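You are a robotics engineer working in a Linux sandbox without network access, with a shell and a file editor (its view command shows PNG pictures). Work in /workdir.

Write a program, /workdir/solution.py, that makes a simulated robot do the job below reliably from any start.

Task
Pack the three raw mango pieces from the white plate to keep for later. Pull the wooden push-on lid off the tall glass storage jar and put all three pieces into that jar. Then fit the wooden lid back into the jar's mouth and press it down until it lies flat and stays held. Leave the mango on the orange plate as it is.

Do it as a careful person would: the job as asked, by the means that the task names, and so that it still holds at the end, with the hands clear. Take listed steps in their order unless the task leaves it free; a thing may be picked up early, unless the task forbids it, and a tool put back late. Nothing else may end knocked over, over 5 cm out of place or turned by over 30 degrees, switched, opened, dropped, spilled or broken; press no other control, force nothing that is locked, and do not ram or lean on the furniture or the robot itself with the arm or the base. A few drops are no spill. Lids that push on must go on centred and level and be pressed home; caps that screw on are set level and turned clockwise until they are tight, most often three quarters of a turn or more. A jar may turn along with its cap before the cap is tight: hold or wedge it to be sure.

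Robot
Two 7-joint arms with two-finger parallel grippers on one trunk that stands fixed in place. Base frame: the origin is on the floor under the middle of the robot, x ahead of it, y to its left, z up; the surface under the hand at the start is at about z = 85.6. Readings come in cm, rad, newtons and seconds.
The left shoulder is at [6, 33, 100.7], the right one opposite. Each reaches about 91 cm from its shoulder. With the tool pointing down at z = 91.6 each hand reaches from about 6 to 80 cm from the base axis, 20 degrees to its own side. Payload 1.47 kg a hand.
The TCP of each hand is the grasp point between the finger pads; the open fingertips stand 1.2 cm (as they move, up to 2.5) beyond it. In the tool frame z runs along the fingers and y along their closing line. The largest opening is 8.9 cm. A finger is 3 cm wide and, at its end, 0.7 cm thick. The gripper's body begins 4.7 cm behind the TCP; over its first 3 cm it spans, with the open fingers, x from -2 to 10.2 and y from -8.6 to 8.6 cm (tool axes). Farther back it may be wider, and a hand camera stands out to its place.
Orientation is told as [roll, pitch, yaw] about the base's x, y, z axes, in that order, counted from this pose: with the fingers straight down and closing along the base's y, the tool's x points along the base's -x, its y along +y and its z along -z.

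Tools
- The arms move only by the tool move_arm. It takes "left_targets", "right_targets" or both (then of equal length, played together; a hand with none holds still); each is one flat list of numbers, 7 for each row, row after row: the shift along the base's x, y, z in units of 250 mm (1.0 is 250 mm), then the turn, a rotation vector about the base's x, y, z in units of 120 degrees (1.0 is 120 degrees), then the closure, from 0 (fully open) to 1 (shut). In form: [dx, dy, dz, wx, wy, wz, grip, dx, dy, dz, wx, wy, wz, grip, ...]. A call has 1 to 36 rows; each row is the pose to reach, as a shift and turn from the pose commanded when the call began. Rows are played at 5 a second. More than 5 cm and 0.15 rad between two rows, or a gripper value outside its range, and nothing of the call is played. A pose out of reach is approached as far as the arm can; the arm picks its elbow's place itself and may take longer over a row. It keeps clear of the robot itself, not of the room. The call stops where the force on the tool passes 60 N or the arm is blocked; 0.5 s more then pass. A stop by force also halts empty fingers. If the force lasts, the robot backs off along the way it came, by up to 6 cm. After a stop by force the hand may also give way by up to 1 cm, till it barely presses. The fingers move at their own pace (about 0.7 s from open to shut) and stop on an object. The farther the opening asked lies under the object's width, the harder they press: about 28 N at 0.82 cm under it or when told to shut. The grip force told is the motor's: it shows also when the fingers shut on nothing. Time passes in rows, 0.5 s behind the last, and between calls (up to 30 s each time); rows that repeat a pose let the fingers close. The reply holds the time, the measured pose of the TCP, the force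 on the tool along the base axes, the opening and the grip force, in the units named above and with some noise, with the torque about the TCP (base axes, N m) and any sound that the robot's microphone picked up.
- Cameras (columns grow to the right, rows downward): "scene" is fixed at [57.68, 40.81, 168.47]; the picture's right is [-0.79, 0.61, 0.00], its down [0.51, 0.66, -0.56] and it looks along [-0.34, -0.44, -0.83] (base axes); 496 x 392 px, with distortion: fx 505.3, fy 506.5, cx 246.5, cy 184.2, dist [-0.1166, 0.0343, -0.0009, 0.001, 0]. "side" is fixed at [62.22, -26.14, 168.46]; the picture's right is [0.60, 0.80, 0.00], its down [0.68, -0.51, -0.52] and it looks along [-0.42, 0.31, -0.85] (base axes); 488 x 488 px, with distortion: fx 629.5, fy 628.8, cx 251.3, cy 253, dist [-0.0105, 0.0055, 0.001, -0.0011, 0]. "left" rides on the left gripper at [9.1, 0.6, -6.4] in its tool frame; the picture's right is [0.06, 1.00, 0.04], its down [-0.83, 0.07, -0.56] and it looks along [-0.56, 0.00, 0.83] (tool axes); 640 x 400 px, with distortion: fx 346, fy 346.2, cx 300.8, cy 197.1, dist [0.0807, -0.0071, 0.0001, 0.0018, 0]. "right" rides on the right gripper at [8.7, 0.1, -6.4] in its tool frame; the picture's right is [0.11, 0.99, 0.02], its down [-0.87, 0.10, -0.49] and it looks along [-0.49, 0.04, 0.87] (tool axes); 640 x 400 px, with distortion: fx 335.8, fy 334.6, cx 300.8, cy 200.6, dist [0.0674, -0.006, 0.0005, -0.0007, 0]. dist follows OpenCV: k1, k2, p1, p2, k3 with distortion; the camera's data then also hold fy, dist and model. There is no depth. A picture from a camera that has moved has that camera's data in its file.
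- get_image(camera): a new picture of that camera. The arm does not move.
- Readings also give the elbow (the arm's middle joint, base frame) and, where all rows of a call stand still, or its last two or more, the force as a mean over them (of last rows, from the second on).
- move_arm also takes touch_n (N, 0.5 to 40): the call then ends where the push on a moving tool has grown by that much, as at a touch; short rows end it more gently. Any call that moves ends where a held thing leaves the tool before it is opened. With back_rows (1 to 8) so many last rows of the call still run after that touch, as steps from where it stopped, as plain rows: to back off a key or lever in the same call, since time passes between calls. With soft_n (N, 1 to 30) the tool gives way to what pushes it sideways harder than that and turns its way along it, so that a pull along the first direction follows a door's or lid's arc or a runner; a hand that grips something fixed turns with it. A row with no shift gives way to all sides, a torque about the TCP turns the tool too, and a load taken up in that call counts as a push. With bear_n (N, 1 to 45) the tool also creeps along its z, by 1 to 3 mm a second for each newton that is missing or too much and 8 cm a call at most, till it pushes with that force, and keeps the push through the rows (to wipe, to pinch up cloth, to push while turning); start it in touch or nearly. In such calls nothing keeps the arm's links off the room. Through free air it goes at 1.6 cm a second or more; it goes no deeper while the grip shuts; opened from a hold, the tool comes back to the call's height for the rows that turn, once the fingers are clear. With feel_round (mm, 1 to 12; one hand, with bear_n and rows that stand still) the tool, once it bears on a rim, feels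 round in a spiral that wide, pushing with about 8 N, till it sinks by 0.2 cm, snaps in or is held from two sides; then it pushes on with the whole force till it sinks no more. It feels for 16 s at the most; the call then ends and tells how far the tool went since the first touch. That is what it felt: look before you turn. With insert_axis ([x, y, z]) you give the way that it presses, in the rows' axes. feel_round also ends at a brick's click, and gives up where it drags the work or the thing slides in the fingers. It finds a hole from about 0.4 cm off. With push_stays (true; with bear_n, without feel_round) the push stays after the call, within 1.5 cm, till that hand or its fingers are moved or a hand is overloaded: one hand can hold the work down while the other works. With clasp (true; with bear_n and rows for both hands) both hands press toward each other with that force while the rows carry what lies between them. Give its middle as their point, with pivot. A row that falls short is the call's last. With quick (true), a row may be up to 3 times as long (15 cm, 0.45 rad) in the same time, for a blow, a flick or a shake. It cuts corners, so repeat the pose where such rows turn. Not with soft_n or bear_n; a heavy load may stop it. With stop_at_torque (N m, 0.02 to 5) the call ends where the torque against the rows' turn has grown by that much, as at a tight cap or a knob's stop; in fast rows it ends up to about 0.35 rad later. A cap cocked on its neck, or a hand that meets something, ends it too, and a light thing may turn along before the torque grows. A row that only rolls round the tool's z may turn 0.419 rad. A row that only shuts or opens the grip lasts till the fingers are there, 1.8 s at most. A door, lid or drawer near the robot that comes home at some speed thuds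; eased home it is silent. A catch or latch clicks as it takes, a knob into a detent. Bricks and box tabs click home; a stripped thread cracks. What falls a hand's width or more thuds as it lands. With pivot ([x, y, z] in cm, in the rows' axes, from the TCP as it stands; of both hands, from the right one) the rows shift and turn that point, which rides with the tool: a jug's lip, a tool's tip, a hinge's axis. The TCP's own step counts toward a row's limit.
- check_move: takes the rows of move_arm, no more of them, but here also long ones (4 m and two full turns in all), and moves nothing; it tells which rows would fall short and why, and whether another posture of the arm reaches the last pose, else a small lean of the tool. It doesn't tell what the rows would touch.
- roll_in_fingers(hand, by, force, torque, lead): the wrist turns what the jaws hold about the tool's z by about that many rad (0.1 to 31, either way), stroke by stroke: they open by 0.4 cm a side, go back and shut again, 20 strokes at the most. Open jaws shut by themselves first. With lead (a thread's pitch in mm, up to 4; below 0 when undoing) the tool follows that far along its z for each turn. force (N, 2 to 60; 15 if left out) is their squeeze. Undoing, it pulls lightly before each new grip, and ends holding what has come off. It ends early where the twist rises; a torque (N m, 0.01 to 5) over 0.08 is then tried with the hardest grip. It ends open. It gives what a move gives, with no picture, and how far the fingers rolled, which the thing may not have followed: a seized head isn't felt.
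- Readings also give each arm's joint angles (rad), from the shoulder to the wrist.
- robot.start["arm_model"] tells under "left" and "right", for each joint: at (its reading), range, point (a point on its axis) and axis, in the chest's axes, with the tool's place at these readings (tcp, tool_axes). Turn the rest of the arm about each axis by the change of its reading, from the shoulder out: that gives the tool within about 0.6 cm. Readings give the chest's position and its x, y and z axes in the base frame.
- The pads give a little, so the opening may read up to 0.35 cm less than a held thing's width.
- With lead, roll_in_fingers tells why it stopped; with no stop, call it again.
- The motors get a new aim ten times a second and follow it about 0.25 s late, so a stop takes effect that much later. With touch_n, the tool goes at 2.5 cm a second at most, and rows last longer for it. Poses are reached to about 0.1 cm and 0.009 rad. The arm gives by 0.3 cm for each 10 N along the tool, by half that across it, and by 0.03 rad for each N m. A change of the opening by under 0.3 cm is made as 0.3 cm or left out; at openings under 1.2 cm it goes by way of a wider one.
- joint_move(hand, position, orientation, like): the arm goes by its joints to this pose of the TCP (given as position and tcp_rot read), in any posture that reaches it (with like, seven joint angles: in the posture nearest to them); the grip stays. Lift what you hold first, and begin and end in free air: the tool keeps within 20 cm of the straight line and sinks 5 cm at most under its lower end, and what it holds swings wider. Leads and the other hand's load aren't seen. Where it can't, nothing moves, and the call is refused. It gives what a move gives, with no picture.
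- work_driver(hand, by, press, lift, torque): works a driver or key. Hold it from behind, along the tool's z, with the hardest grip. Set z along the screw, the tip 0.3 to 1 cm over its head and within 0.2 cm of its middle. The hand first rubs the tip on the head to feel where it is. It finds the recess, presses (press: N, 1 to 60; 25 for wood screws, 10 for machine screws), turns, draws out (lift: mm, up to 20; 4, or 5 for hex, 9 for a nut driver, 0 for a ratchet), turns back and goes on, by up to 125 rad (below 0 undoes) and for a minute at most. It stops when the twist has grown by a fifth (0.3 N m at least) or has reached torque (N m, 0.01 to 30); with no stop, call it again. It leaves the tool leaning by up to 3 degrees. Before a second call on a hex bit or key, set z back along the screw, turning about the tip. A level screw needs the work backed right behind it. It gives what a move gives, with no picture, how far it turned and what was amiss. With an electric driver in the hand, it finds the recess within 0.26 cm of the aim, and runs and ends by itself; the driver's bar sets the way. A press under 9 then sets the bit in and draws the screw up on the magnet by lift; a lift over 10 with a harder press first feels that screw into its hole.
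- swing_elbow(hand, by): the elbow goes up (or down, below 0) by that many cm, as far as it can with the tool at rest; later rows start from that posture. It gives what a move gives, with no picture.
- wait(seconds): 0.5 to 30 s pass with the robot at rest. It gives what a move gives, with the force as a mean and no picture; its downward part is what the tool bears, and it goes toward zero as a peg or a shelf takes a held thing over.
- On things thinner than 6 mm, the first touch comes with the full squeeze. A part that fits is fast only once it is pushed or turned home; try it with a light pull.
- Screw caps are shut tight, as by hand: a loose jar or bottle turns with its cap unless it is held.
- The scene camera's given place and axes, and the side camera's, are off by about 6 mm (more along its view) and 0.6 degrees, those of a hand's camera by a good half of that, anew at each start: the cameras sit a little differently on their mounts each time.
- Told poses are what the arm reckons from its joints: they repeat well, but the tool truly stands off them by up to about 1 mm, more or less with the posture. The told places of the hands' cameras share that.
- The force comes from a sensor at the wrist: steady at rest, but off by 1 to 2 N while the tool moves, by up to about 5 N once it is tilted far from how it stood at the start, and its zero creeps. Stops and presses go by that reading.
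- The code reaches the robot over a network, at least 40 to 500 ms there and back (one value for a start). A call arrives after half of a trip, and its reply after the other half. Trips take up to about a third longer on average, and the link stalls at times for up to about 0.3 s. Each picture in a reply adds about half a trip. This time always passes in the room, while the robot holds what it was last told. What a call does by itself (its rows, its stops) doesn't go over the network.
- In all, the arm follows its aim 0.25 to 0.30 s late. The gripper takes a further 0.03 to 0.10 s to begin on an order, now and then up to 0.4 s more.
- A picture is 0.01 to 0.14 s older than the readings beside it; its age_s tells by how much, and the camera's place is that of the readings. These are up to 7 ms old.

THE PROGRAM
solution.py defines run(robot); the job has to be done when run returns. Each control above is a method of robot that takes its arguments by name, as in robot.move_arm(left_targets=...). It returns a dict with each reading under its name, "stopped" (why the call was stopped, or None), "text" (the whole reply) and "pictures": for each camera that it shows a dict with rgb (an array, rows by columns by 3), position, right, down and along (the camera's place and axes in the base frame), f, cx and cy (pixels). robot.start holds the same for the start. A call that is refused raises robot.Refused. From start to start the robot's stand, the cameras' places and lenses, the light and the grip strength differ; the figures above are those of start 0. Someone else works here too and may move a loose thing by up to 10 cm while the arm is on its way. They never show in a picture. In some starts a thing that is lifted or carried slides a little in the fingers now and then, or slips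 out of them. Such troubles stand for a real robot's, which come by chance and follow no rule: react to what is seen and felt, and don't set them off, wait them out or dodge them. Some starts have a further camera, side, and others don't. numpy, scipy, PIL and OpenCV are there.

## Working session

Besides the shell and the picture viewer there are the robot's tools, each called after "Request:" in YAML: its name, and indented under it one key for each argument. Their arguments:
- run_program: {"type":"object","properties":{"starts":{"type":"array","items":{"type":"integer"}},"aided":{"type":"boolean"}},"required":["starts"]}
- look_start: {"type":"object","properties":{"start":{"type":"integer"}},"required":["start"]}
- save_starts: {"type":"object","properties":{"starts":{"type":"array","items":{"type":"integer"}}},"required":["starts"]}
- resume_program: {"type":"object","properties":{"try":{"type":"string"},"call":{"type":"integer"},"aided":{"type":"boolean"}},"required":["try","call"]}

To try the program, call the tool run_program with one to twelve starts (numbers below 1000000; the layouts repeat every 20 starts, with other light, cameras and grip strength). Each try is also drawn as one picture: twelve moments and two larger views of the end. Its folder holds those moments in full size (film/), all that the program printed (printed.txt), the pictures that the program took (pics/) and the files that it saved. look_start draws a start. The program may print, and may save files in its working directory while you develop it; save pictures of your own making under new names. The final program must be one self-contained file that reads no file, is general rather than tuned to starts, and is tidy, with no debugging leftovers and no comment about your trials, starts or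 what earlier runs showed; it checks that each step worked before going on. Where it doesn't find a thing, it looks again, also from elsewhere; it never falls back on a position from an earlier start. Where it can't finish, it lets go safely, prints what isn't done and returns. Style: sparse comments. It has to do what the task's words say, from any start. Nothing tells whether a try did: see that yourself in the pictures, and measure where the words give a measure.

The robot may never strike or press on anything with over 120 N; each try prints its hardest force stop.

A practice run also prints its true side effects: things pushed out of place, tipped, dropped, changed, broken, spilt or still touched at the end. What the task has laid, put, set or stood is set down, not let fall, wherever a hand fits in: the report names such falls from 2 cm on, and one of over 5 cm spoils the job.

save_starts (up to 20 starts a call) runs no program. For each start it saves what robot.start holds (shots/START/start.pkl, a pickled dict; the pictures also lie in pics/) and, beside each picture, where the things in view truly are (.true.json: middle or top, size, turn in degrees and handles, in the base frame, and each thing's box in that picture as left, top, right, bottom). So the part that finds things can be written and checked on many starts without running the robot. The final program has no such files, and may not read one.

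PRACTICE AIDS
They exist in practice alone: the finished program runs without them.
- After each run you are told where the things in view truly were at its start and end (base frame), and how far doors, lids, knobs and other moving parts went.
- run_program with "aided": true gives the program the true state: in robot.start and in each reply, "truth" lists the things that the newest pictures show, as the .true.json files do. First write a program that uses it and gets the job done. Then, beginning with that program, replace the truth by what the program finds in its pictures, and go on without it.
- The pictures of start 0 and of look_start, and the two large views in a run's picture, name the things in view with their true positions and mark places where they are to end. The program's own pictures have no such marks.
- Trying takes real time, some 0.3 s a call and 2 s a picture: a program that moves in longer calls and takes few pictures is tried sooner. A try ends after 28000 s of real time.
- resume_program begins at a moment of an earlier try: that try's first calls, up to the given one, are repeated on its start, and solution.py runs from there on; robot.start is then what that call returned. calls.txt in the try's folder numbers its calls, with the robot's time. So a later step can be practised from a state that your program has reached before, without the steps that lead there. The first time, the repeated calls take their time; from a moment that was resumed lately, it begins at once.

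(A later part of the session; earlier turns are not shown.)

```bash
cd /workdir/runs; cat 005_start15/log.txt | sed 's/<[a-z_]*//; s/, / /g' | awk '/^[0-9]/{n=$1} n<56||n>92' | cut -c1-190; grep " L " 005_start11/log.txt | sed 's/.* j //' | head -5
```

```text
      TRUE glass storage jar [69.9 6.4 92.3] top 98.0 yaw -79.0 tilt 0
      TRUE raw mango piece [66.8 -12.3 88.0] top 88.7 yaw -79.0 tilt 0
      TRUE raw mango piece [71.1 -18.7 87.8] top 88.3 yaw -79.0 tilt 0
      TRUE raw mango piece [64.0 -19.0 87.8] top 88.4 yaw -79.0 tilt 0
      TRUE lid [69.9 6.4 98.3] top 99.6 yaw -79.0 tilt 0
    -> calibrate ([-0.12  0.16  0.29 -0.    0.    0.  ] 1.00)
    -> calibrate ([-0.19  0.19  0.61  0.   -0.    0.  ] 0.97)
    -> find_plate ([ 68.83 -16.8   85.6 ] 0.90)
    -> find_plate ([ 69.08 -16.05  85.6 ] 0.95)
1 5.3 try_holding_jar L [62.69 22.76 115.31] [  0   0 115] F [-0.3 -0.1 0.2] w 8.88 0.1 j [0.447 0.565 -0.553 0.771 0.298 1.868 -1.077] 
2 8.3 try_holding_jar L [65.8 16.47 108.37] [-65  90  50] F [0.0 0.8 1.1] w 8.88 0.1 j [0.325 0.269 -0.445 1.983 1.861 1.379 -2.239] 
3 13.2 try_holding_jar R [45.02 -16.55 115.74] [   0    0 -166] F [0.2 0.8 0.4] w 8.88 0.1 
4 15.8 try_holding_jar R [50.0 -15.59 113.28] [  0   0 115] F [0.1 0.7 0.5] w 8.88 0.1 
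5 18.0 view_of R [67.97 0.48 114.15] [-24  -2 116] F [-0.5 0.1 0.5] w 8.88 0.0 
6 pic right view_of
      TRUE lid [69.9 6.4 98.3] top 99.6 yaw -79.0 tilt 0
    -> track_lid [69.8   6.47 99.78]
7 24.5 beside_jar L [65.55 15.43 94.22] [-30  90  85] F [0.1 0.6 0.9] w 8.88 0.1 j [0.295 0.546 -0.412 2.012 1.991 1.515 -2.496] 
8 pic left try_holding_jar
      TRUE lid [69.9 6.4 98.3] top 99.6 yaw -79.0 tilt 0
9 pic right try_holding_jar
      TRUE lid [69.9 6.4 98.3] top 99.6 yaw -79.0 tilt 0
    -> track_lid [69.82  6.58 99.63]
10 27.0 beside_jar L [67.31 12.04 94.1] [  97   90 -148] F [-0.2 0.6 0.9] w 8.88 0.0 j [0.326 0.586 -0.37 1.944 2.049 1.454 -2.475] 
11 pic right try_holding_jar
      TRUE lid [69.9 6.4 98.3] top 99.6 yaw -79.0 tilt 0
    -> track_lid [69.76  6.38 99.97]
12 30.3 beside_jar L [69.67 6.83 94.15] [-36  90  79] F [-0.1 0.8 0.9] w 8.88 0.0 j [0.405 0.651 -0.351 1.827 2.129 1.363 -2.449] 
13 31.5 try_holding_jar L [69.67 6.87 94.15] [-24  90  91] F [0.2 1.1 0.9] w 8.48 28.0 j [0.405 0.651 -0.351 1.827 2.129 1.363 -2.449] 
    -> try_holding_jar True
14 pic right bring_jar_in_reach
      TRUE lid [69.8 6.4 98.4] top 99.6 yaw -79.0 tilt 0
15 34.3 view_of R [71.54 -21.29 105.94] [ -6   1 115] F [-0.1 0.1 0.2] w 8.88 0.1 
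16 pic right view_of
      TRUE lid [69.8 6.4 98.4] top 99.6 yaw -79.0 tilt 0
      TRUE side plate [67.6 -16.3 87.6] top 88.6 yaw -79.0 tilt 0
    -> find_plate ([ 67.58 -16.3   86.63] 0.95)
17 41.3 slide_jar L [58.96 -0.05 94.15] [-17  90  98] F [0.1 0.6 0.9] w 8.48 27.5 j [0.541 0.408 -0.258 2.178 2.26 1.264 -2.646] 
18 42.2 view_of R [69.88 -21.51 106.76] [ -6   1 115] F [0.5 0.4 -0.4] w 8.88 0.1 
19 pic right view_of
      TRUE glass storage jar [59.2 -0.5 92.4] top 98.1 yaw -79.0 tilt 0
      TRUE lid [59.2 -0.5 98.4] top 99.6 yaw -79.0 tilt 0
    -> find_plate ([ 67.58 -16.05  86.63] 0.95)
20 44.9 view_of R [69.42 -39.5 110.94] [ -8   4 115] F [0.2 0.5 0.0] w 8.88 0.1 
21 pic right view_of
      TRUE lid [59.2 -0.5 98.5] top 99.7 yaw -79.0 tilt 0
    -> parking_spot [ 60.58 -34.3   86.63]
22 48.0 grip_lid R [59.02 -0.32 105.68] [  0   0 115] F [0.2 0.5 0.4] w 8.88 0.0 
23 48.8 grip_lid R [59.11 -0.34 104.03] [  0   0 115] F [0.0 0.3 0.0] w 8.88 0.0 
24 pic right grip_lid
      TRUE lid [59.2 -0.5 98.5] top 99.7 yaw -79.0 tilt 0
    -> track_lid [59.2  -0.41 99.85]
25 50.7 grip_lid R [59.24 -0.42 101.68] [  0   0 115] F [0.1 0.7 -0.2] w 8.88 0.1 
26 52.7 grip_lid R [59.22 -0.36 99.71] [  0   0 115] F [0.0 0.5 0.4] w 8.88 0.0 
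27 55.3 grip_lid R [59.19 -0.37 99.71] [  0   0 115] F [-1.1 0.2 2.2] w 8.4 28.0 
    -> grip_lid [59.2  -0.41 99.85]
28 pic right held_lid_offset
      TRUE lid [59.2 -0.5 98.4] top 99.7 yaw -79.0 tilt 0
    -> held_lid_offset ([-0.01 -0.05  0.09] 0.78)
29 57.9 open_jar R [59.22 -0.38 103.13] [  0   0 115] F [0.0 0.3 -0.1] w 8.4 28.2  heard: pop
30 60.2 open_jar R [60.53 -34.38 102.85] [  0   0 115] F [0.0 0.2 0.0] w 8.36 26.7 
31 61.5 open_jar R [60.63 -34.34 91.67] [  0   0 115] F [0.0 0.3 -0.2] w 8.36 26.6 
32 64.2 open_jar R [60.59 -34.2 89.26] [  0   0 115] F [0.3 0.5 0.5] w 8.36 26.1 stopped in row 11 (right hand): TOUCH
33 65.4 open_jar R [60.6 -34.2 89.25] [  0   0 115] F [0.3 0.4 0.0] w 8.88 0.0 
34 66.5 open_jar R [60.55 -34.21 95.39] [  0   0 115] F [0.1 0.2 -0.3] w 8.88 0.0 
35 68.9 view_of R [70.02 -21.36 107.25] [ -6   1 115] F [0.2 0.4 0.0] w 8.88 0.1 
36 pic right view_of
      TRUE lid [60.6 -34.3 87.9] top 89.2 yaw -77.0 tilt 0
    -> find_plate ([ 67.58 -16.3   86.91] 0.95)
    -> pieces_in (([ 52.48 -31.93  88.01] 90.00 1.59 0.06) ([ 64.11 -19.28  88.01] 90.00 1.00 0.27) ([ 66.92 -13.03  88.01] 180.00 0.83 0.35) ([ 71.1  -18.86  88.01] 90.00 1.05 0.22))
37 71.6 pick_piece R [66.91 -13.09 98.95] [   0    0 -180] F [-0.2 0.3 0.3] w 3.8 0.0 
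38 73.5 pick_piece R [66.99 -12.93 94.37] [  0   0 180] F [0.1 0.3 0.3] w 3.8 0.1 
39 pic right pick_piece
      TRUE lid [60.6 -34.3 87.9] top 89.2 yaw -77.0 tilt 0
    -> pieces_in (([ 64.16 -19.15  88.01] 90.00 1.21 0.17) ([ 67.05 -12.52  88.01] 90.00 1.52 0.19) ([ 71.17 -18.74  88.01] 95.00 0.95 0.16))
40 76.7 pick_piece R [66.98 -12.51 92.3] [ 0  0 90] F [0.2 0.2 0.2] w 3.8 0.2 
41 79.5 pick_piece R [67.06 -12.51 89.75] [ 0  0 90] F [-0.3 0.0 0.8] w 3.8 0.1 stopped in row 11 (right hand): TOUCH
42 80.4 pick_piece R [67.08 -12.5 90.19] [ 0  0 90] F [0.1 0.0 0.0] w 3.8 0.1 
43 81.6 pick_piece R [67.05 -12.5 90.17] [ 0  0 90] F [0.0 0.0 -0.1] w 1.8 0.0 
44 82.7 pick_piece R [67.05 -12.5 90.16] [ 0  0 90] F [0.2 0.1 -0.2] w 1.52 0.0 
45 83.7 pick_piece R [67.05 -12.5 90.16] [ 0  0 90] F [0.0 0.1 -0.2] w 1.12 0.1 
46 85.2 pick_piece R [67.05 -12.5 90.16] [ 0  0 90] F [0.1 0.1 -0.2] w 1.0 6.8 
47 87.1 pick_piece R [67.07 -12.54 98.8] [ 0  0 90] F [0.1 0.5 0.1] w 1.0 7.2 
    -> pick_piece True
48 89.3 put_piece_in R [63.41 -9.44 103.02] [  0   0 115] F [-0.1 0.3 -0.4] w 1.0 7.0 
49 90.8 put_piece_in R [59.25 -0.41 102.78] [  0   0 115] F [0.1 0.1 -0.4] w 1.0 6.8 
50 94.5 put_piece_in R [59.15 -0.29 95.55] [  0   0 115] F [0.0 0.0 0.2] w 1.0 7.0 
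51 95.7 put_piece_in R [59.15 -0.29 95.54] [  0   0 115] F [0.2 -0.1 0.2] w 1.44 0.0 
52 97.1 put_piece_in R [59.19 -0.42 103.84] [  0   0 115] F [0.2 0.1 -0.2] w 1.44 0.1 
53 pic right put_piece_in
      TRUE raw mango piece [59.3 -1.0 87.8] top 88.5 yaw -103.0 tilt 0
54 99.4 put_piece_in R [63.43 -9.3 103.85] [  0   0 115] F [0.1 0.5 0.0] w 1.44 0.0 
    -> put_piece_in True
55 100.8 view_of R [69.92 -21.48 107.19] [ -6   1 115] F [0.2 0.6 0.3] w 1.44 0.0 
93 157.8 put_piece_in R [63.4 -9.29 103.9] [  0   0 115] F [-0.1 0.9 -0.9] w 1.6 0.0 
    -> put_piece_in True
94 159.6 grip_lid R [60.64 -34.38 103.92] [  0   0 115] F [-0.1 0.5 0.0] w 8.88 0.1 
95 160.8 grip_lid R [60.68 -34.12 93.96] [  0   0 115] F [0.3 0.2 0.0] w 8.88 0.1 
96 pic right grip_lid
      TRUE lid [60.6 -34.3 87.9] top 89.2 yaw -77.0 tilt 0
    -> track_lid [ 60.6  -34.26  89.32]
97 161.9 grip_lid R [60.54 -34.3 90.99] [  0   0 115] F [0.0 0.4 0.6] w 8.88 0.1 
98 163.9 grip_lid R [60.57 -34.26 89.1] [  0   0 115] F [0.2 0.4 0.3] w 8.88 0.1 
99 165.1 grip_lid R [60.56 -34.26 89.15] [  0   0 115] F [0.1 0.4 0.2] w 8.32 27.4 
    -> grip_lid [ 60.6  -34.26  89.32]
100 166.7 close_jar R [60.64 -34.25 102.88] [  0   0 115] F [-0.1 0.4 -0.1] w 8.32 27.7 
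101 169.1 close_jar R [59.13 -0.35 102.78] [  0   0 115] F [0.0 0.5 -0.1] w 8.32 27.7 
102 169.9 close_jar R [59.23 -0.4 101.17] [  0   0 115] F [0.3 0.3 0.4] w 8.32 27.7 
103 pic right held_lid_offset
      TRUE lid [59.2 -0.4 99.2] top 100.5 yaw -76.0 tilt 0
    -> held_lid_offset ([-0.03  0.   -0.57] 0.96)
104 172.7 close_jar R [59.19 -0.41 100.29] [  0   0 115] F [-0.5 -0.9 0.1] w 8.32 27.7 stopped in row 10 (right hand): TOUCH heard: snap
105 174.0 close_jar R [59.2 -0.41 100.3] [  0   0 115] F [0.3 0.7 0.4] w 8.88 0.1 
106 175.7 close_jar R [59.21 -0.36 104.23] [  0   0 115] F [0.1 0.5 0.4] w 8.88 0.1 
107 pic right close_jar
      TRUE lid [59.1 -0.4 98.4] top 99.6 yaw -76.0 tilt 0
    -> track_lid [59.13 -0.42 99.76]
108 178.1 close_jar R [59.23 -0.34 104.35] [  0   0 115] F [0.2 0.6 -0.1] w 3.04 0.0 
109 183.3 close_jar R [59.16 -0.32 102.18] [  0   0 115] F [0.1 0.0 0.6] w 3.04 0.2 stopped in row 23 (right hand): TOUCH
110 184.3 close_jar R [59.17 -0.38 104.36] [  0   0 115] F [-0.1 0.6 -0.1] w 3.04 0.0 
111 186.5 withdraw R [55.05 -15.75 108.29] [  0   0 115] F [0.2 0.1 0.3] w 3.04 0.1 
112 192.5 slide_jar L [69.62 6.99 94.17] [-35  90  80] F [-1.2 0.0 1.0] w 8.48 28.0 j [0.377 0.646 -0.319 1.829 2.117 1.356 -2.456] 
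113 194.3 release_jar L [69.61 7.01 94.05] [-30  90  85] F [0.0 0.8 1.1] w 8.88 0.1 j [0.377 0.648 -0.319 1.829 2.119 1.356 -2.457] 
114 196.4 release_jar L [65.52 15.59 94.09] [-20  90  95] F [0.3 0.3 0.7] w 8.88 0.1 j [0.269 0.545 -0.384 2.012 1.984 1.504 -2.501] 
115 pic left withdraw
      TRUE glass storage jar [69.8 6.6 92.3] top 98.0 yaw -79.0 tilt 0
      TRUE raw mango piece [71.2 3.5 87.8] top 88.5 yaw -161.0 tilt 0
      TRUE raw mango piece [69.1 8.6 87.6] top 88.4 yaw 2.0 tilt 90
      TRUE raw mango piece [67.3 8.6 87.9] top 88.8 yaw 10.0 tilt 86
      TRUE lid [69.8 6.6 98.3] top 99.6 yaw -76.0 tilt 0
    -> track_lid [69.83  6.64 99.69]
116 198.0 withdraw L [65.53 15.56 108.93] [  1  90 117] F [0.0 0.5 0.9] w 8.88 0.0 j [0.347 0.248 -0.445 1.991 1.864 1.351 -2.229] 
[0.616, -0.686, -0.286, 2.089, -0.176, 1.714, -1.084] 
[0.794, -1.318, -1.201, 2.826, 0.518, 0.96, -1.73] 
[0.972, -1.201, -1.726, 2.859, 0.332, 0.85, -2.108] 
[1.098, -1.255, -1.724, 2.899, 0.374, 0.688, -2.124] 
[1.328, -1.391, -1.735, 2.929, 0.436, 0.393, -2.168] 
```

View /workdir/runs/005_start15/film.png

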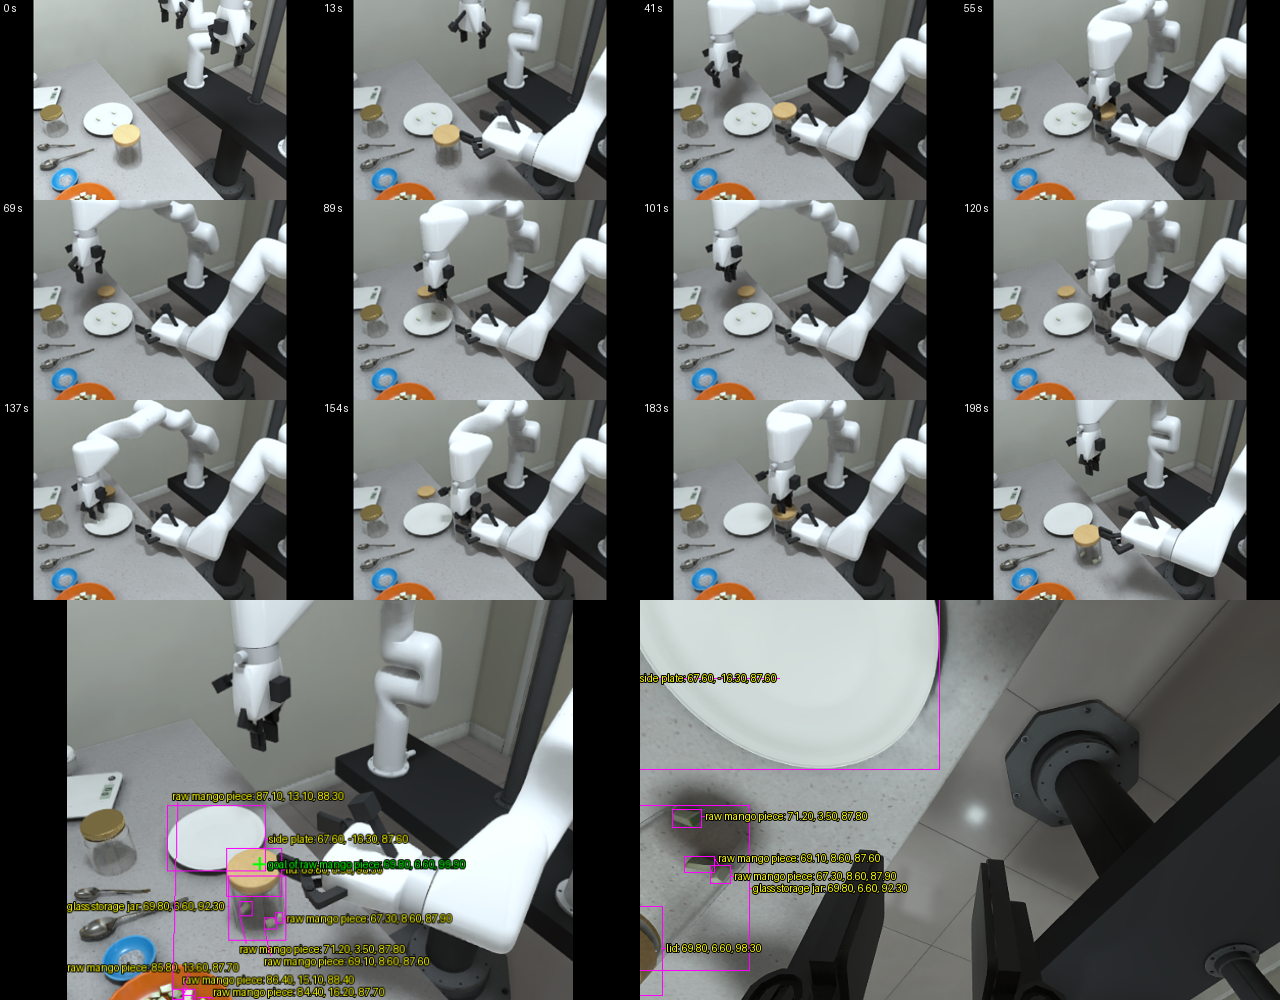

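Request:
run_program:
  starts: [1,2,3,4,5,6,7,8,13,16]
  aided: true

```text
start 1: the program ran to its end; ended at 213 s after 131 calls; force stops 0; side effects: none; picture: runs/006_start1/film.png
truly, at the start (base frame, cm): glass storage jar middle [58.2, 4.7, 91.1], turned -93.0 degrees; raw mango piece middle [55.2, -17.2, 86.7], turned -77.0 degrees; raw mango piece middle [59.7, -23.4, 86.6], turned -77.0 degrees; raw mango piece middle [52.6, -23.9, 86.6], turned -77.0 degrees; lid middle [58.2, 4.7, 97.1], turned -93.0 degrees; side plate middle [56.1, -21.1, 86.4], turned -77.0 degrees
truly, at the end (base frame, cm): glass storage jar middle [58.1, 4.9, 91.1], turned -92.0 degrees; raw mango piece middle [58.7, 4.7, 86.6], turned -79.0 degrees; raw mango piece middle [57.6, 2.6, 86.4], turned 88.0 degrees; raw mango piece middle [55.7, 2.9, 86.3], turned -7.0 degrees; lid middle [58.1, 4.9, 97.1], turned -96.0 degrees; side plate middle [56.0, -21.1, 86.4], turned -78.0 degrees; raw mango piece middle [73.2, 16.1, 87.2], turned 92.0 degrees; raw mango piece middle [72.3, 17.1, 86.5], turned 112.0 degrees; raw mango piece middle [72.4, 15.1, 86.5], turned -73.0 degrees; raw mango piece middle [72.6, 19.1, 86.4], turned 62.0 degrees; raw mango piece middle [74.4, 14.1, 87.2], turned 108.0 degrees; pickle jar lid middle [77.8, -22.8, 95.0], turned -141.0 degrees; raw mango piece middle [73.5, 15.5, 86.3], turned -69.0 degrees; raw mango piece middle [73.8, 12.5, 86.4], turned -123.0 degrees; raw mango piece middle [73.6, 16.9, 86.4], turned 177.0 degrees; raw mango piece middle [74.4, 17.7, 87.0], turned -18.0 degrees

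start 2: the program ran to its end; ended at 316 s after 184 calls; force stops 0; side effects: none; picture: runs/006_start2/film.png
truly, at the start (base frame, cm): glass storage jar middle [40.6, -0.9, 92.5], turned -88.0 degrees; raw mango piece middle [36.7, -18.7, 88.1], turned -95.0 degrees; raw mango piece middle [39.1, -26.0, 87.9], turned -95.0 degrees; raw mango piece middle [32.2, -24.3, 87.9], turned -95.0 degrees; lid middle [40.6, -0.9, 98.5], turned -88.0 degrees; side plate middle [36.4, -22.7, 87.8], turned -95.0 degrees; pickle jar lid middle [55.6, -30.1, 96.3], turned -79.0 degrees; pickle jar middle [55.6, -30.1, 91.7], turned -79.0 degrees; teaspoon middle [58.5, -22.0, 87.5], turned -20.0 degrees; raw mango piece middle [56.6, 8.7, 88.6], turned 85.0 degrees; raw mango piece middle [55.6, 7.7, 87.8], turned -81.0 degrees
truly, at the end (base frame, cm): glass storage jar middle [40.7, -0.7, 92.5], turned -88.0 degrees; raw mango piece middle [38.7, 0.8, 87.5], turned -10.0 degrees; raw mango piece middle [40.9, -1.8, 87.8], turned -70.0 degrees; raw mango piece middle [38.3, -2.1, 87.6], turned -34.0 degrees; lid middle [40.7, -0.7, 98.5], turned -90.0 degrees; side plate middle [38.1, -18.9, 87.8], turned -114.0 degrees; raw mango piece middle [56.6, 8.7, 88.6], turned 85.0 degrees; raw mango piece middle [55.7, 9.7, 87.9], turned 104.0 degrees; raw mango piece middle [55.6, 7.7, 87.8], turned -81.0 degrees; raw mango piece middle [56.3, 11.7, 87.7], turned 55.0 degrees; raw mango piece middle [57.5, 6.5, 88.6], turned 101.0 degrees; raw mango piece middle [56.7, 8.0, 87.7], turned -77.0 degrees; raw mango piece middle [57.0, 9.4, 87.7], turned 170.0 degrees; raw mango piece middle [56.7, 5.0, 87.8], turned -131.0 degrees; raw mango piece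 middle [58.0, 10.1, 88.4], turned -25.0 degrees; raw mango piece middle [58.0, 4.4, 88.4], turned -161.0 degrees
truly, parts that move: kitchen scale tare button slides from 0 (shut) to 2 (open) mm: -0 at the start, -0 to -0 on the way, -0 at the end

start 3: the program ran to its end; ended at 182 s after 112 calls; force stops 0; side effects: none; picture: runs/006_start3/film.png
truly, at the start (base frame, cm): glass storage jar middle [36.3, 7.1, 92.5], turned -112.0 degrees; raw mango piece middle [32.6, -12.0, 88.1], turned -89.0 degrees; raw mango piece middle [35.7, -19.1, 88.0], turned -89.0 degrees; raw mango piece middle [28.7, -18.1, 88.0], turned -89.0 degrees; lid middle [36.3, 7.1, 98.5], turned -112.0 degrees; pickle jar lid middle [53.4, -23.5, 96.4], turned -114.0 degrees; side plate middle [32.6, -16.1, 87.8], turned -89.0 degrees; pickle jar middle [53.4, -23.5, 91.7], turned -114.0 degrees; mixing spoon middle [52.6, -7.6, 87.7], turned -12.0 degrees; teaspoon middle [54.9, -14.4, 87.5], turned 3.0 degrees
truly, at the end (base frame, cm): glass storage jar middle [36.4, 7.2, 92.5], turned -111.0 degrees; raw mango piece middle [39.0, 5.8, 87.8], turned -120.0 degrees; raw mango piece middle [35.2, 10.0, 87.9], turned -9.0 degrees; raw mango piece middle [37.2, 4.1, 87.9], turned 34.0 degrees; lid middle [36.4, 7.2, 98.5], turned -112.0 degrees; side plate middle [32.6, -16.1, 87.8], turned -89.0 degrees; raw mango piece middle [52.5, 17.1, 88.6], turned 86.0 degrees; raw mango piece middle [51.6, 18.1, 87.9], turned 106.0 degrees; raw mango piece middle [51.6, 16.1, 87.8], turned -79.0 degrees; raw mango piece middle [52.2, 20.1, 87.8], turned 56.0 degrees; raw mango piece middle [53.5, 14.9, 88.6], turned 102.0 degrees; raw mango piece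 middle [52.7, 16.5, 87.7], turned -75.0 degrees; raw mango piece middle [52.9, 17.9, 87.8], turned 171.0 degrees; raw mango piece middle [52.8, 13.5, 87.8], turned -129.0 degrees; raw mango piece middle [53.8, 18.6, 88.4], turned -24.0 degrees; raw mango piece middle [54.0, 12.9, 88.5], turned -159.0 degrees
truly, parts that move: kitchen scale tare button slides from 0 (shut) to 2 (open) mm: -0 at the start, -0 to -0 on the way, -0 at the end

start 4: the program ran to its end; ended at 190 s after 127 calls; force stops 0; side effects: none; picture: runs/006_start4/film.png
truly, at the start (base frame, cm): glass storage jar middle [40.4, 6.9, 90.9], turned -83.0 degrees; raw mango piece middle [38.1, -14.2, 86.5], turned -92.0 degrees; raw mango piece middle [40.8, -21.4, 86.4], turned -92.0 degrees; raw mango piece middle [33.8, -20.1, 86.4], turned -92.0 degrees; lid middle [40.4, 6.9, 96.9], turned -83.0 degrees; pickle jar lid middle [58.8, -21.1, 94.7], turned -98.0 degrees; side plate middle [37.9, -18.2, 86.2], turned -92.0 degrees; pickle jar middle [58.8, -21.1, 90.1], turned -98.0 degrees
truly, at the end (base frame, cm): glass storage jar middle [40.4, 7.0, 90.9], turned -83.0 degrees; raw mango piece middle [42.9, 5.8, 86.2], turned -83.0 degrees; raw mango piece middle [41.4, 5.8, 86.2], turned -112.0 degrees; raw mango piece middle [38.4, 7.8, 86.2], turned -15.0 degrees; lid middle [40.4, 7.0, 96.9], turned -84.0 degrees; side plate middle [37.6, -18.5, 86.2], turned -90.0 degrees; raw mango piece middle [54.4, 18.9, 87.0], turned 92.0 degrees; raw mango piece middle [53.6, 17.8, 86.2], turned -73.0 degrees; raw mango piece middle [53.5, 19.8, 86.3], turned 112.0 degrees; raw mango piece middle [55.6, 16.8, 87.0], turned 108.0 degrees; raw mango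 piece middle [53.8, 21.8, 86.2], turned 62.0 degrees; raw mango piece middle [54.7, 18.2, 86.1], turned -69.0 degrees; raw mango piece middle [55.1, 15.3, 86.2], turned -123.0 degrees; raw mango piece middle [54.8, 19.7, 86.2], turned 177.0 degrees; raw mango piece middle [55.6, 20.4, 86.8], turned -18.0 degrees; raw mango piece middle [56.4, 14.8, 86.8], turned -153.0 degrees

start 5: the program ran to its end; ended at 181 s after 125 calls; force stops 0; side effects: none; picture: runs/006_start5/film.png
truly, at the start (base frame, cm): glass storage jar middle [40.3, 8.9, 91.0], turned -67.0 degrees; raw mango piece middle [41.4, -9.2, 86.6], turned -91.0 degrees; raw mango piece middle [44.3, -16.4, 86.4], turned -91.0 degrees; raw mango piece middle [37.3, -15.2, 86.5], turned -91.0 degrees; lid middle [40.3, 8.9, 97.0], turned -67.0 degrees; side plate middle [41.3, -13.3, 86.3], turned -91.0 degrees; pickle jar lid middle [62.2, -16.8, 94.8], turned -48.0 degrees; raw mango piece middle [54.7, 23.2, 87.1], turned 97.0 degrees; raw mango piece middle [54.0, 22.1, 86.3], turned -69.0 degrees; raw mango piece middle [56.1, 21.2, 87.1], turned 113.0 degrees; raw mango piece middle [53.7, 24.0, 86.4], turned 116.0 degrees; raw mango piece middle [55.6, 19.7, 86.3], turned -119.0 degrees; raw mango piece middle [57.0, 19.3, 86.9], turned -149.0 degrees; raw mango piece middle [55.0, 22.6, 86.2], turned -65.0 degrees; raw mango piece middle [53.9, 26.1, 86.2], turned 66.0 degrees; raw mango piece middle [55.8, 24.9, 86.9], turned -14.0 degrees
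truly, at the end (base frame, cm): glass storage jar middle [40.2, 8.9, 91.0], turned -67.0 degrees; raw mango piece middle [42.0, 8.2, 86.3], turned -77.0 degrees; raw mango piece middle [40.1, 7.7, 86.3], turned -122.0 degrees; raw mango piece middle [39.1, 9.8, 86.3], turned -165.0 degrees; lid middle [40.2, 8.9, 97.0], turned -67.0 degrees; side plate middle [41.1, -13.2, 86.3], turned -91.0 degrees; raw mango piece middle [54.7, 23.2, 87.1], turned 97.0 degrees; raw mango piece middle [54.0, 22.1, 86.3], turned -69.0 degrees; raw mango piece middle [53.7, 24.0, 86.4], turned 116.0 degrees; raw mango piece middle [56.1, 21.2, 87.1], turned 113.0 degrees; raw mango piece middle [55.6, 19.7, 86.3], turned -119.0 degrees; raw mango piece middle [53.9, 26.1, 86.2], turned 66.0 degrees; raw mango piece middle [55.0, 22.6, 86.2], turned -65.0 degrees; raw mango piece middle [55.0, 24.0, 86.2], turned -179.0 degrees; raw mango piece middle [57.0, 19.3, 86.9], turned -149.0 degrees; raw mango piece middle [55.8, 24.9, 86.9], turned -14.0 degrees

start 6: the program ran to its end; ended at 230 s after 111 calls; force stops 0; side effects: none; picture: runs/006_start6/film.png
truly, at the start (base frame, cm): glass storage jar middle [38.4, 4.5, 92.6], turned -93.0 degrees; raw mango piece middle [38.2, -15.3, 88.2], turned -88.0 degrees; raw mango piece middle [41.4, -22.3, 88.1], turned -88.0 degrees; raw mango piece middle [34.4, -21.5, 88.1], turned -88.0 degrees; lid middle [38.4, 4.5, 98.6], turned -93.0 degrees; side plate middle [38.3, -19.4, 87.9], turned -88.0 degrees; pickle jar lid middle [59.9, -22.9, 96.4], turned -30.0 degrees; pickle jar middle [59.9, -22.9, 91.8], turned -30.0 degrees
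truly, at the end (base frame, cm): glass storage jar middle [38.6, 4.5, 92.6], turned -92.0 degrees; raw mango piece middle [37.3, 3.5, 87.9], turned -82.0 degrees; raw mango piece middle [39.6, 4.5, 87.9], turned -46.0 degrees; raw mango piece middle [40.3, 7.1, 88.1], turned -83.0 degrees; lid middle [38.6, 4.5, 98.6], turned -92.0 degrees; side plate middle [38.4, -19.4, 87.9], turned -88.0 degrees; raw mango piece middle [54.7, 18.0, 88.7], turned 93.0 degrees; raw mango piece middle [53.8, 16.9, 87.9], turned -72.0 degrees; raw mango piece middle [53.7, 18.9, 88.0], turned 112.0 degrees; raw mango piece middle [55.9, 15.9, 88.7], turned 109.0 degrees; raw mango piece middle [54.0, 21.0, 87.9], turned 63.0 degrees; raw mango piece middle [55.3, 14.4, 87.9], turned -122.0 degrees; raw mango piece middle [54.9, 17.4, 87.8], turned -68.0 degrees; raw mango piece middle [55.0, 18.8, 87.9], turned 178.0 degrees; raw mango piece middle [55.8, 19.6, 88.5], turned -17.0 degrees; raw mango piece middle [56.7, 14.0, 88.5], turned -153.0 degrees
truly, parts that move: kitchen scale tare button slides from 0 (shut) to 2 (open) mm: -0 at the start, -0 to -0 on the way, -0 at the end; top right unit drawer slides from 0 (shut) to 655 (open) mm: 0 at the start, 0 to 0 on the way, 0 at the end

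start 7: the program ran to its end; ended at 209 s after 112 calls; force stops 0; side effects: none; picture: runs/006_start7/film.png
truly, at the start (base frame, cm): glass storage jar middle [39.5, -0.9, 91.5], turned -103.0 degrees; raw mango piece middle [37.2, -19.1, 87.1], turned -79.0 degrees; raw mango piece middle [41.5, -25.5, 86.9], turned -79.0 degrees; raw mango piece middle [34.5, -25.8, 87.0], turned -79.0 degrees; lid middle [39.5, -0.9, 97.5], turned -103.0 degrees; raw mango piece middle [56.3, 7.3, 86.8], turned -81.0 degrees; raw mango piece middle [57.2, 8.2, 87.6], turned 84.0 degrees; raw mango piece middle [56.4, 9.3, 86.9], turned 104.0 degrees; raw mango piece middle [58.1, 6.0, 87.6], turned 100.0 degrees; raw mango piece middle [57.3, 4.6, 86.8], turned -131.0 degrees; raw mango piece middle [58.6, 4.0, 87.4], turned -161.0 degrees; raw mango piece middle [57.4, 7.6, 86.7], turned -77.0 degrees; raw mango piece middle [57.0, 11.3, 86.7], turned 54.0 degrees; raw mango piece middle [57.7, 9.0, 86.7], turned 169.0 degrees; raw mango piece middle [58.4, 6.4, 86.6], turned -134.0 degrees; raw mango piece middle [58.6, 9.7, 87.4], turned -26.0 degrees
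truly, at the end (base frame, cm): glass storage jar middle [39.6, -0.7, 91.5], turned -103.0 degrees; raw mango piece middle [42.2, -1.8, 86.7], turned -95.0 degrees; raw mango piece middle [37.3, -1.9, 86.7], turned -105.0 degrees; raw mango piece middle [40.4, -0.9, 86.8], turned -54.0 degrees; lid middle [39.6, -0.7, 97.5], turned -102.0 degrees; side plate middle [38.0, -23.1, 86.8], turned -79.0 degrees; raw mango piece middle [56.4, 9.3, 86.9], turned 104.0 degrees; raw mango piece middle [57.2, 8.2, 87.6], turned 84.0 degrees; raw mango piece middle [56.3, 7.3, 86.8], turned -81.0 degrees; raw mango piece middle [57.0, 11.3, 86.7], turned 54.0 degrees; raw mango piece middle [58.1, 6.0, 87.6], turned 100.0 degrees; raw mango piece middle [57.4, 7.6, 86.7], turned -77.0 degrees; raw mango piece middle [57.7, 9.0, 86.7], turned 169.0 degrees; raw mango piece middle [57.3, 4.6, 86.8], turned -131.0 degrees; raw mango piece middle [58.6, 9.7, 87.4], turned -26.0 degrees; raw mango piece middle [58.3, 10.9, 86.7], turned 116.0 degrees
truly, parts that move: kitchen scale tare button slides from 0 (shut) to 2 (open) mm: -0 at the start, -0 to -0 on the way, -0 at the end

start 8: the program ran to its end; ended at 224 s after 112 calls; force stops 0; side effects: none; picture: runs/006_start8/film.png
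truly, at the start (base frame, cm): glass storage jar middle [36.6, 2.6, 90.8], turned -85.0 degrees; raw mango piece middle [34.2, -17.6, 86.4], turned -103.0 degrees; raw mango piece middle [35.5, -25.1, 86.2], turned -103.0 degrees; raw mango piece middle [28.9, -22.5, 86.2], turned -103.0 degrees; lid middle [36.6, 2.6, 96.8], turned -85.0 degrees; pickle jar lid middle [54.2, -26.4, 94.6], turned -88.0 degrees; side plate middle [33.3, -21.5, 86.1], turned -103.0 degrees; pickle jar middle [54.2, -26.4, 90.0], turned -88.0 degrees; teaspoon middle [55.4, -16.9, 85.8], turned 5.0 degrees; salt dish middle [54.5, -1.8, 85.9], turned -88.0 degrees; mixing spoon middle [58.0, -10.8, 85.9], turned 5.0 degrees; raw mango piece middle [51.4, 14.5, 86.9], turned 90.0 degrees; raw mango piece middle [50.5, 13.4, 86.1], turned -75.0 degrees; raw mango piece middle [52.5, 12.4, 86.9], turned 106.0 degrees; raw mango piece middle [50.4, 15.4, 86.2], turned 110.0 degrees; raw mango piece middle [51.9, 10.9, 86.1], turned -125.0 degrees
truly, at the end (base frame, cm): glass storage jar middle [36.7, 2.8, 90.8], turned -84.0 degrees; raw mango piece middle [38.2, 2.1, 86.3], turned -114.0 degrees; raw mango piece middle [35.4, 3.9, 86.0], turned 173.0 degrees; raw mango piece middle [33.8, 3.5, 85.9], turned -85.0 degrees; lid middle [36.7, 2.8, 96.8], turned -76.0 degrees; side plate middle [33.4, -21.4, 86.1], turned -103.0 degrees; raw mango piece middle [51.4, 14.5, 86.9], turned 90.0 degrees; raw mango piece middle [50.5, 13.4, 86.1], turned -75.0 degrees; raw mango piece middle [50.4, 15.4, 86.2], turned 110.0 degrees; raw mango piece middle [52.5, 12.4, 86.9], turned 106.0 degrees; raw mango piece middle [50.8, 17.5, 86.0], turned 60.0 degrees; raw mango piece middle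 [51.6, 13.9, 86.0], turned -71.0 degrees; raw mango piece middle [51.9, 10.9, 86.1], turned -125.0 degrees; raw mango piece middle [51.7, 15.3, 86.0], turned 175.0 degrees; raw mango piece middle [52.6, 16.0, 86.7], turned -20.0 degrees; raw mango piece middle [53.2, 10.4, 86.7], turned -155.0 degrees

start 13: the program ran to its end; ended at 180 s after 112 calls; force stops 0; side effects: none; picture: runs/006_start13/film.png
truly, at the start (base frame, cm): glass storage jar middle [35.2, -3.4, 92.6], turned -81.0 degrees; raw mango piece middle [32.5, -21.9, 88.2], turned -111.0 degrees; raw mango piece middle [32.8, -29.6, 88.0], turned -111.0 degrees; raw mango piece middle [26.6, -26.2, 88.0], turned -111.0 degrees; lid middle [35.2, -3.4, 98.6], turned -81.0 degrees; raw mango piece middle [52.5, 5.0, 88.7], turned 101.0 degrees; raw mango piece middle [51.6, 7.2, 88.7], turned 85.0 degrees; raw mango piece middle [53.0, 2.9, 88.5], turned -161.0 degrees; raw mango piece middle [51.8, 3.5, 87.9], turned -131.0 degrees; raw mango piece middle [54.3, 6.9, 88.6], turned -3.0 degrees; raw mango piece middle [55.5, 6.0, 88.7], turned 156.0 degrees; raw mango piece middle [50.7, 6.2, 87.9], turned -80.0 degrees; raw mango piece middle [54.4, 8.8, 88.9], turned -117.0 degrees; raw mango piece middle [53.0, 8.6, 88.5], turned -25.0 degrees; raw mango piece middle [54.0, 0.6, 88.0], turned -18.0 degrees; raw mango piece middle [55.0, 4.0, 88.2], turned 39.0 degrees
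truly, at the end (base frame, cm): glass storage jar middle [35.3, -3.3, 92.6], turned -81.0 degrees; raw mango piece middle [36.5, -3.5, 87.8], turned -86.0 degrees; raw mango piece middle [35.2, -4.3, 87.9], turned -95.0 degrees; raw mango piece middle [32.5, -4.6, 88.1], turned 171.0 degrees; lid middle [35.3, -3.3, 98.6], turned -81.0 degrees; side plate middle [30.9, -25.7, 87.9], turned -110.0 degrees; raw mango piece middle [51.6, 7.2, 88.7], turned 85.0 degrees; raw mango piece middle [50.7, 6.2, 87.9], turned -80.0 degrees; raw mango piece middle [50.8, 8.2, 88.0], turned 104.0 degrees; raw mango piece middle [52.5, 5.0, 88.7], turned 101.0 degrees; raw mango piece middle [51.4, 10.2, 87.8], turned 55.0 degrees; raw mango piece middle [51.8, 6.5, 87.8], turned -76.0 degrees; raw mango piece middle [51.8, 3.5, 87.9], turned -131.0 degrees; raw mango piece middle [52.1, 7.9, 87.8], turned 170.0 degrees; raw mango piece middle [53.0, 8.6, 88.5], turned -25.0 degrees; raw mango piece middle [53.0, 2.9, 88.5], turned -161.0 degrees

start 16: the program ran to its end; ended at 277 s after 196 calls; force stops 0; side effects: none; picture: runs/006_start16/film.png
truly, at the start (base frame, cm): glass storage jar middle [53.1, 8.5, 92.0], turned -98.0 degrees; raw mango piece middle [49.4, -11.6, 87.6], turned -84.0 degrees; raw mango piece middle [53.1, -18.3, 87.5], turned -84.0 degrees; raw mango piece middle [46.0, -18.0, 87.5], turned -84.0 degrees; lid middle [53.1, 8.5, 98.0], turned -98.0 degrees; side plate middle [49.8, -15.6, 87.3], turned -84.0 degrees
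truly, at the end (base frame, cm): glass storage jar middle [53.3, 8.6, 92.0], turned -97.0 degrees; raw mango piece middle [53.2, 9.2, 87.5], turned -154.0 degrees; raw mango piece middle [52.0, -16.2, 87.5], turned -117.0 degrees; raw mango piece middle [50.6, -18.6, 87.5], turned -26.0 degrees; lid middle [53.3, 8.6, 98.0], turned -98.0 degrees; side plate middle [50.0, -13.3, 87.3], turned -98.0 degrees; raw mango piece middle [69.4, 18.5, 88.1], turned 86.0 degrees; raw mango piece middle [68.5, 17.5, 87.4], turned -79.0 degrees; raw mango piece middle [68.5, 19.5, 87.4], turned 106.0 degrees; pickle jar lid middle [71.6, -21.3, 95.9], turned -88.0 degrees; raw mango piece middle [70.4, 16.3, 88.1], turned 103.0 degrees; raw mango piece middle [69.1, 21.5, 87.3], turned 56.0 degrees; raw mango piece middle [69.6, 17.8, 87.2], turned -75.0 degrees; raw mango piece middle [69.7, 14.8, 87.3], turned -129.0 degrees; raw mango piece middle [69.8, 19.2, 87.3], turned 171.0 degrees; raw mango piece middle [70.7, 19.9, 87.9], turned -24.0 degrees
```

```bash
cd /workdir/runs; f(){ sed 's/<[a-z_]*//; s/, / /g; s/stopped in row [0-9]* (right hand)://; s/  */ /g' $1/log.txt | awk -v a=$2 -v b=$3 '/^[0-9]/{n=$1} n>=a&&n<=b' | grep -v "TRUE lid" | cut -c1-200; }; f 006_start16 30 75 | grep -v -E "w 1.(8|5|48)"; grep -c "pick_piece False" 006*/log.txt | tr '\n' ' '; grep -c "put_piece_in False" 006*/log.txt | tr '\n' ' '; cat 00[56]*/log.txt | grep -o -E "(stopped|heard).*" | sed 's/row [0-9]*//' | sort | uniq -c | cut -c1-250
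```

```text
30 56.3 open_jar R [42.41 -33.38 95.18] [ 0 0 115] F [0.6 -0.3 -0.5] w 8.89 0.1 
31 58.1 view_of R [54.14 -22.45 104.79] [ 0 0 115] F [0.3 -0.2 -0.2] w 8.89 0.1 
32 pic right view_of
 -> find_plate ([ 50.05 -15.89 86.78] 0.92)
 -> pieces_in (([ 46.24 -18.43 87.88] 90.00 1.04 0.25) ([ 49.75 -33.3 87.88] 225.00 1.20 0.06) ([ 49.61 -12.48 87.88] 90.00 0.77 0.33) ([ 53.16 -18.72 87.88] 265.00 0.98 0.23) ([ 66.93 -14.64 87.88] 1
33 59.8 pick_piece R [49.62 -12.45 98.77] [ 0 0 90] F [0.4 -0.2 -0.2] w 3.85 0.1 
34 60.6 pick_piece R [49.62 -12.55 94.34] [ 0 0 90] F [0.5 -0.1 0.2] w 3.85 0.0 
35 pic right pick_piece
 -> pieces_in (([46.72 7.57 87.88] 155.00 2.65 0.06) ([ 46.14 -18.24 87.88] 90.00 1.13 0.25) ([ 49.46 -12.54 87.88] 180.00 0.70 0.32) ([ 52.92 -18.53 87.88] 90.00 1.10 0.19) ([ 65.03 -10.51 87.88] 195
36 63.8 pick_piece R [49.47 -12.53 92.03] [ 0 0 -180] F [0.4 0.0 -0.4] w 3.85 0.1 
37 66.6 pick_piece R [49.46 -12.58 89.37] [ 0 0 180] F [0.2 -0.2 0.8] w 3.85 0.0 TOUCH
38 67.4 pick_piece R [49.43 -12.56 89.78] [ 0 0 180] F [0.3 -0.1 -0.3] w 3.85 0.0 
39 68.6 pick_piece R [49.43 -12.56 89.78] [ 0 0 180] F [0.2 0.0 -0.2] w 1.93 2.3 
 -> pick_piece True
45 79.5 put_piece_in R [53.22 8.65 94.95] [ 0 0 115] F [0.3 -0.8 0.6] w 2.24 0.1 
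46 81.1 put_piece_in R [53.32 8.46 103.29] [ 0 0 115] F [0.5 -0.3 0.0] w 2.27 0.0 
47 pic right put_piece_in
 TRUE raw mango piece [53.2 9.1 87.5] top 88.2 yaw -154.0 tilt 0
48 82.5 put_piece_in R [57.48 -0.5 103.31] [ 0 0 115] F [0.2 -0.3 0.2] w 2.27 0.1 
 -> put_piece_in True
49 84.1 view_of R [54.4 -22.68 104.68] [ 0 0 115] F [0.5 -0.1 0.1] w 2.27 0.1 
50 pic right view_of
 -> find_plate ([ 50.05 -15.89 86.78] 0.92)
 -> pieces_in (([ 46.3 -18.59 87.88] 90.00 1.03 0.25) ([ 53.18 -18.89 87.88] 260.00 0.95 0.23) ([ 66.94 -14.77 87.88] 180.00 0.30 0.07))
51 85.9 pick_piece R [46.36 -18.61 98.83] [ 0 0 90] F [0.9 -0.2 0.2] w 3.74 0.1 
52 86.9 pick_piece R [46.26 -18.55 94.29] [ 0 0 90] F [0.4 -0.4 0.1] w 3.74 0.1 
53 pic right pick_piece
 -> pieces_in (([ 46.05 -18.5 87.88] 180.00 0.90 0.32) ([ 52.83 -18.89 87.88] 130.00 0.91 0.24))
54 90.1 pick_piece R [46.06 -18.52 92.12] [ 0 0 -180] F [0.6 -0.2 0.2] w 3.74 0.1 
55 92.6 pick_piece R [46.04 -18.56 89.79] [ 0 0 180] F [1.1 0.6 0.9] w 3.74 0.1 TOUCH
56 93.4 pick_piece R [46.08 -18.52 90.22] [ 0 0 180] F [0.8 -0.1 0.4] w 3.74 0.0 
58 95.7 pick_piece R [46.07 -18.53 90.23] [ 0 0 180] F [0.7 -0.2 0.9] w 1.47 0.1 
59 96.7 pick_piece R [46.06 -18.53 90.24] [ 0 0 180] F [0.5 -0.5 0.7] w 1.15 0.0 
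60 97.7 pick_piece R [46.06 -18.56 90.27] [ 0 0 180] F [0.4 -1.3 2.5] w 0.84 2.3 
61 98.9 pick_piece R [46.21 -18.63 90.48] [ 0 1 180] F [1.1 -2.5 6.1] w 0.17 11.7 
62 99.9 pick_piece R [46.03 -18.48 98.49] [ 0 0 180] F [0.1 -0.4 0.2] w 0.0 9.8 
 -> pick_piece False
63 101.4 view_of R [50.54 -20.77 101.87] [ 0 0 145] F [0.3 -0.1 0.3] w 0.38 0.0 the held thing left the tool heard: thud
64 pic right view_of
 TRUE raw mango piece [52.8 -17.1 87.5] top 88.0 yaw -96.0 tilt 0
 TRUE raw mango piece [52.0 -19.2 87.5] top 88.1 yaw -36.0 tilt 0
 TRUE side plate [50.2 -13.6 87.3] top 88.3 yaw -96.0 tilt 0
 -> find_plate ([ 50.3 -13.89 86.78] 0.92)
 -> pieces_in (([ 34.03 -37.61 87.88] 180.00 0.37 0.06) ([47.11 9.23 87.88] 180.00 0.70 0.06) ([48.27 4.72 87.88] 125.00 0.60 0.06) ([ 52.5 -18.3 87.88] 245.00 1.27 0.24))
65 104.5 pick_piece R [52.56 -18.3 98.83] [ 0 0 65] F [0.6 -0.4 0.2] w 3.81 0.2 
66 105.5 pick_piece R [52.45 -18.29 94.27] [ 0 0 65] F [0.6 -0.1 0.8] w 3.81 0.2 
67 pic right pick_piece
 -> pieces_in (([ 52.37 -18.24 87.88] 245.00 1.50 0.19) ([ 74.61 -13.47 87.88] 180.00 1.71 0.09))
68 106.5 pick_piece R [52.36 -18.24 92.13] [ 0 0 65] F [0.2 -0.2 0.1] w 3.81 0.1 
69 109.1 pick_piece R [52.38 -18.23 89.92] [ 0 0 65] F [0.4 0.0 1.2] w 3.81 0.0 TOUCH
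70 109.9 pick_piece R [52.37 -18.25 90.32] [ 0 0 65] F [0.6 -0.5 0.5] w 3.81 0.1 
72 112.1 pick_piece R [52.37 -18.25 90.32] [ 0 0 65] F [0.8 -0.8 0.4] w 1.47 0.1 
73 113.2 pick_piece R [52.38 -18.25 90.32] [ 0 0 65] F [0.6 -0.3 0.4] w 1.08 0.2 
74 114.7 pick_piece R [52.38 -18.25 90.35] [ 0 0 65] F [0.6 -0.2 1.3] w 0.8 0.1 
75 116.3 pick_piece R [52.4 -18.25 90.35] [ 0 0 65] F [0.9 -0.3 1.8] w 0.45 2.9 
006_start1/log.txt:1 006_start13/log.txt:0 006_start16/log.txt:9 006_start2/log.txt:5 006_start3/log.txt:0 006_start4/log.txt:1 006_start5/log.txt:1 006_start6/log.txt:0 006_start7/log.txt:0 006_start8/log.txt:0 006_start1/log.txt:0 006_start13/log.txt:0 006_start16/log.txt:0 006_start2/log.txt:0 006_start3/log.txt:0 006_start4/log.txt:0 006_start5/log.txt:0 006_start6/log.txt:0 006_start7/log.txt:0 006_start8/log.txt:0      12 heard: pop
      1 heard: snap
     76 stopped in  (right hand): TOUCH
     11 stopped in  (right hand): TOUCH heard: snap
      9 stopped in  (right hand): the held thing left the tool
      1 stopped in  (right hand): the held thing left the tool heard: thud
```

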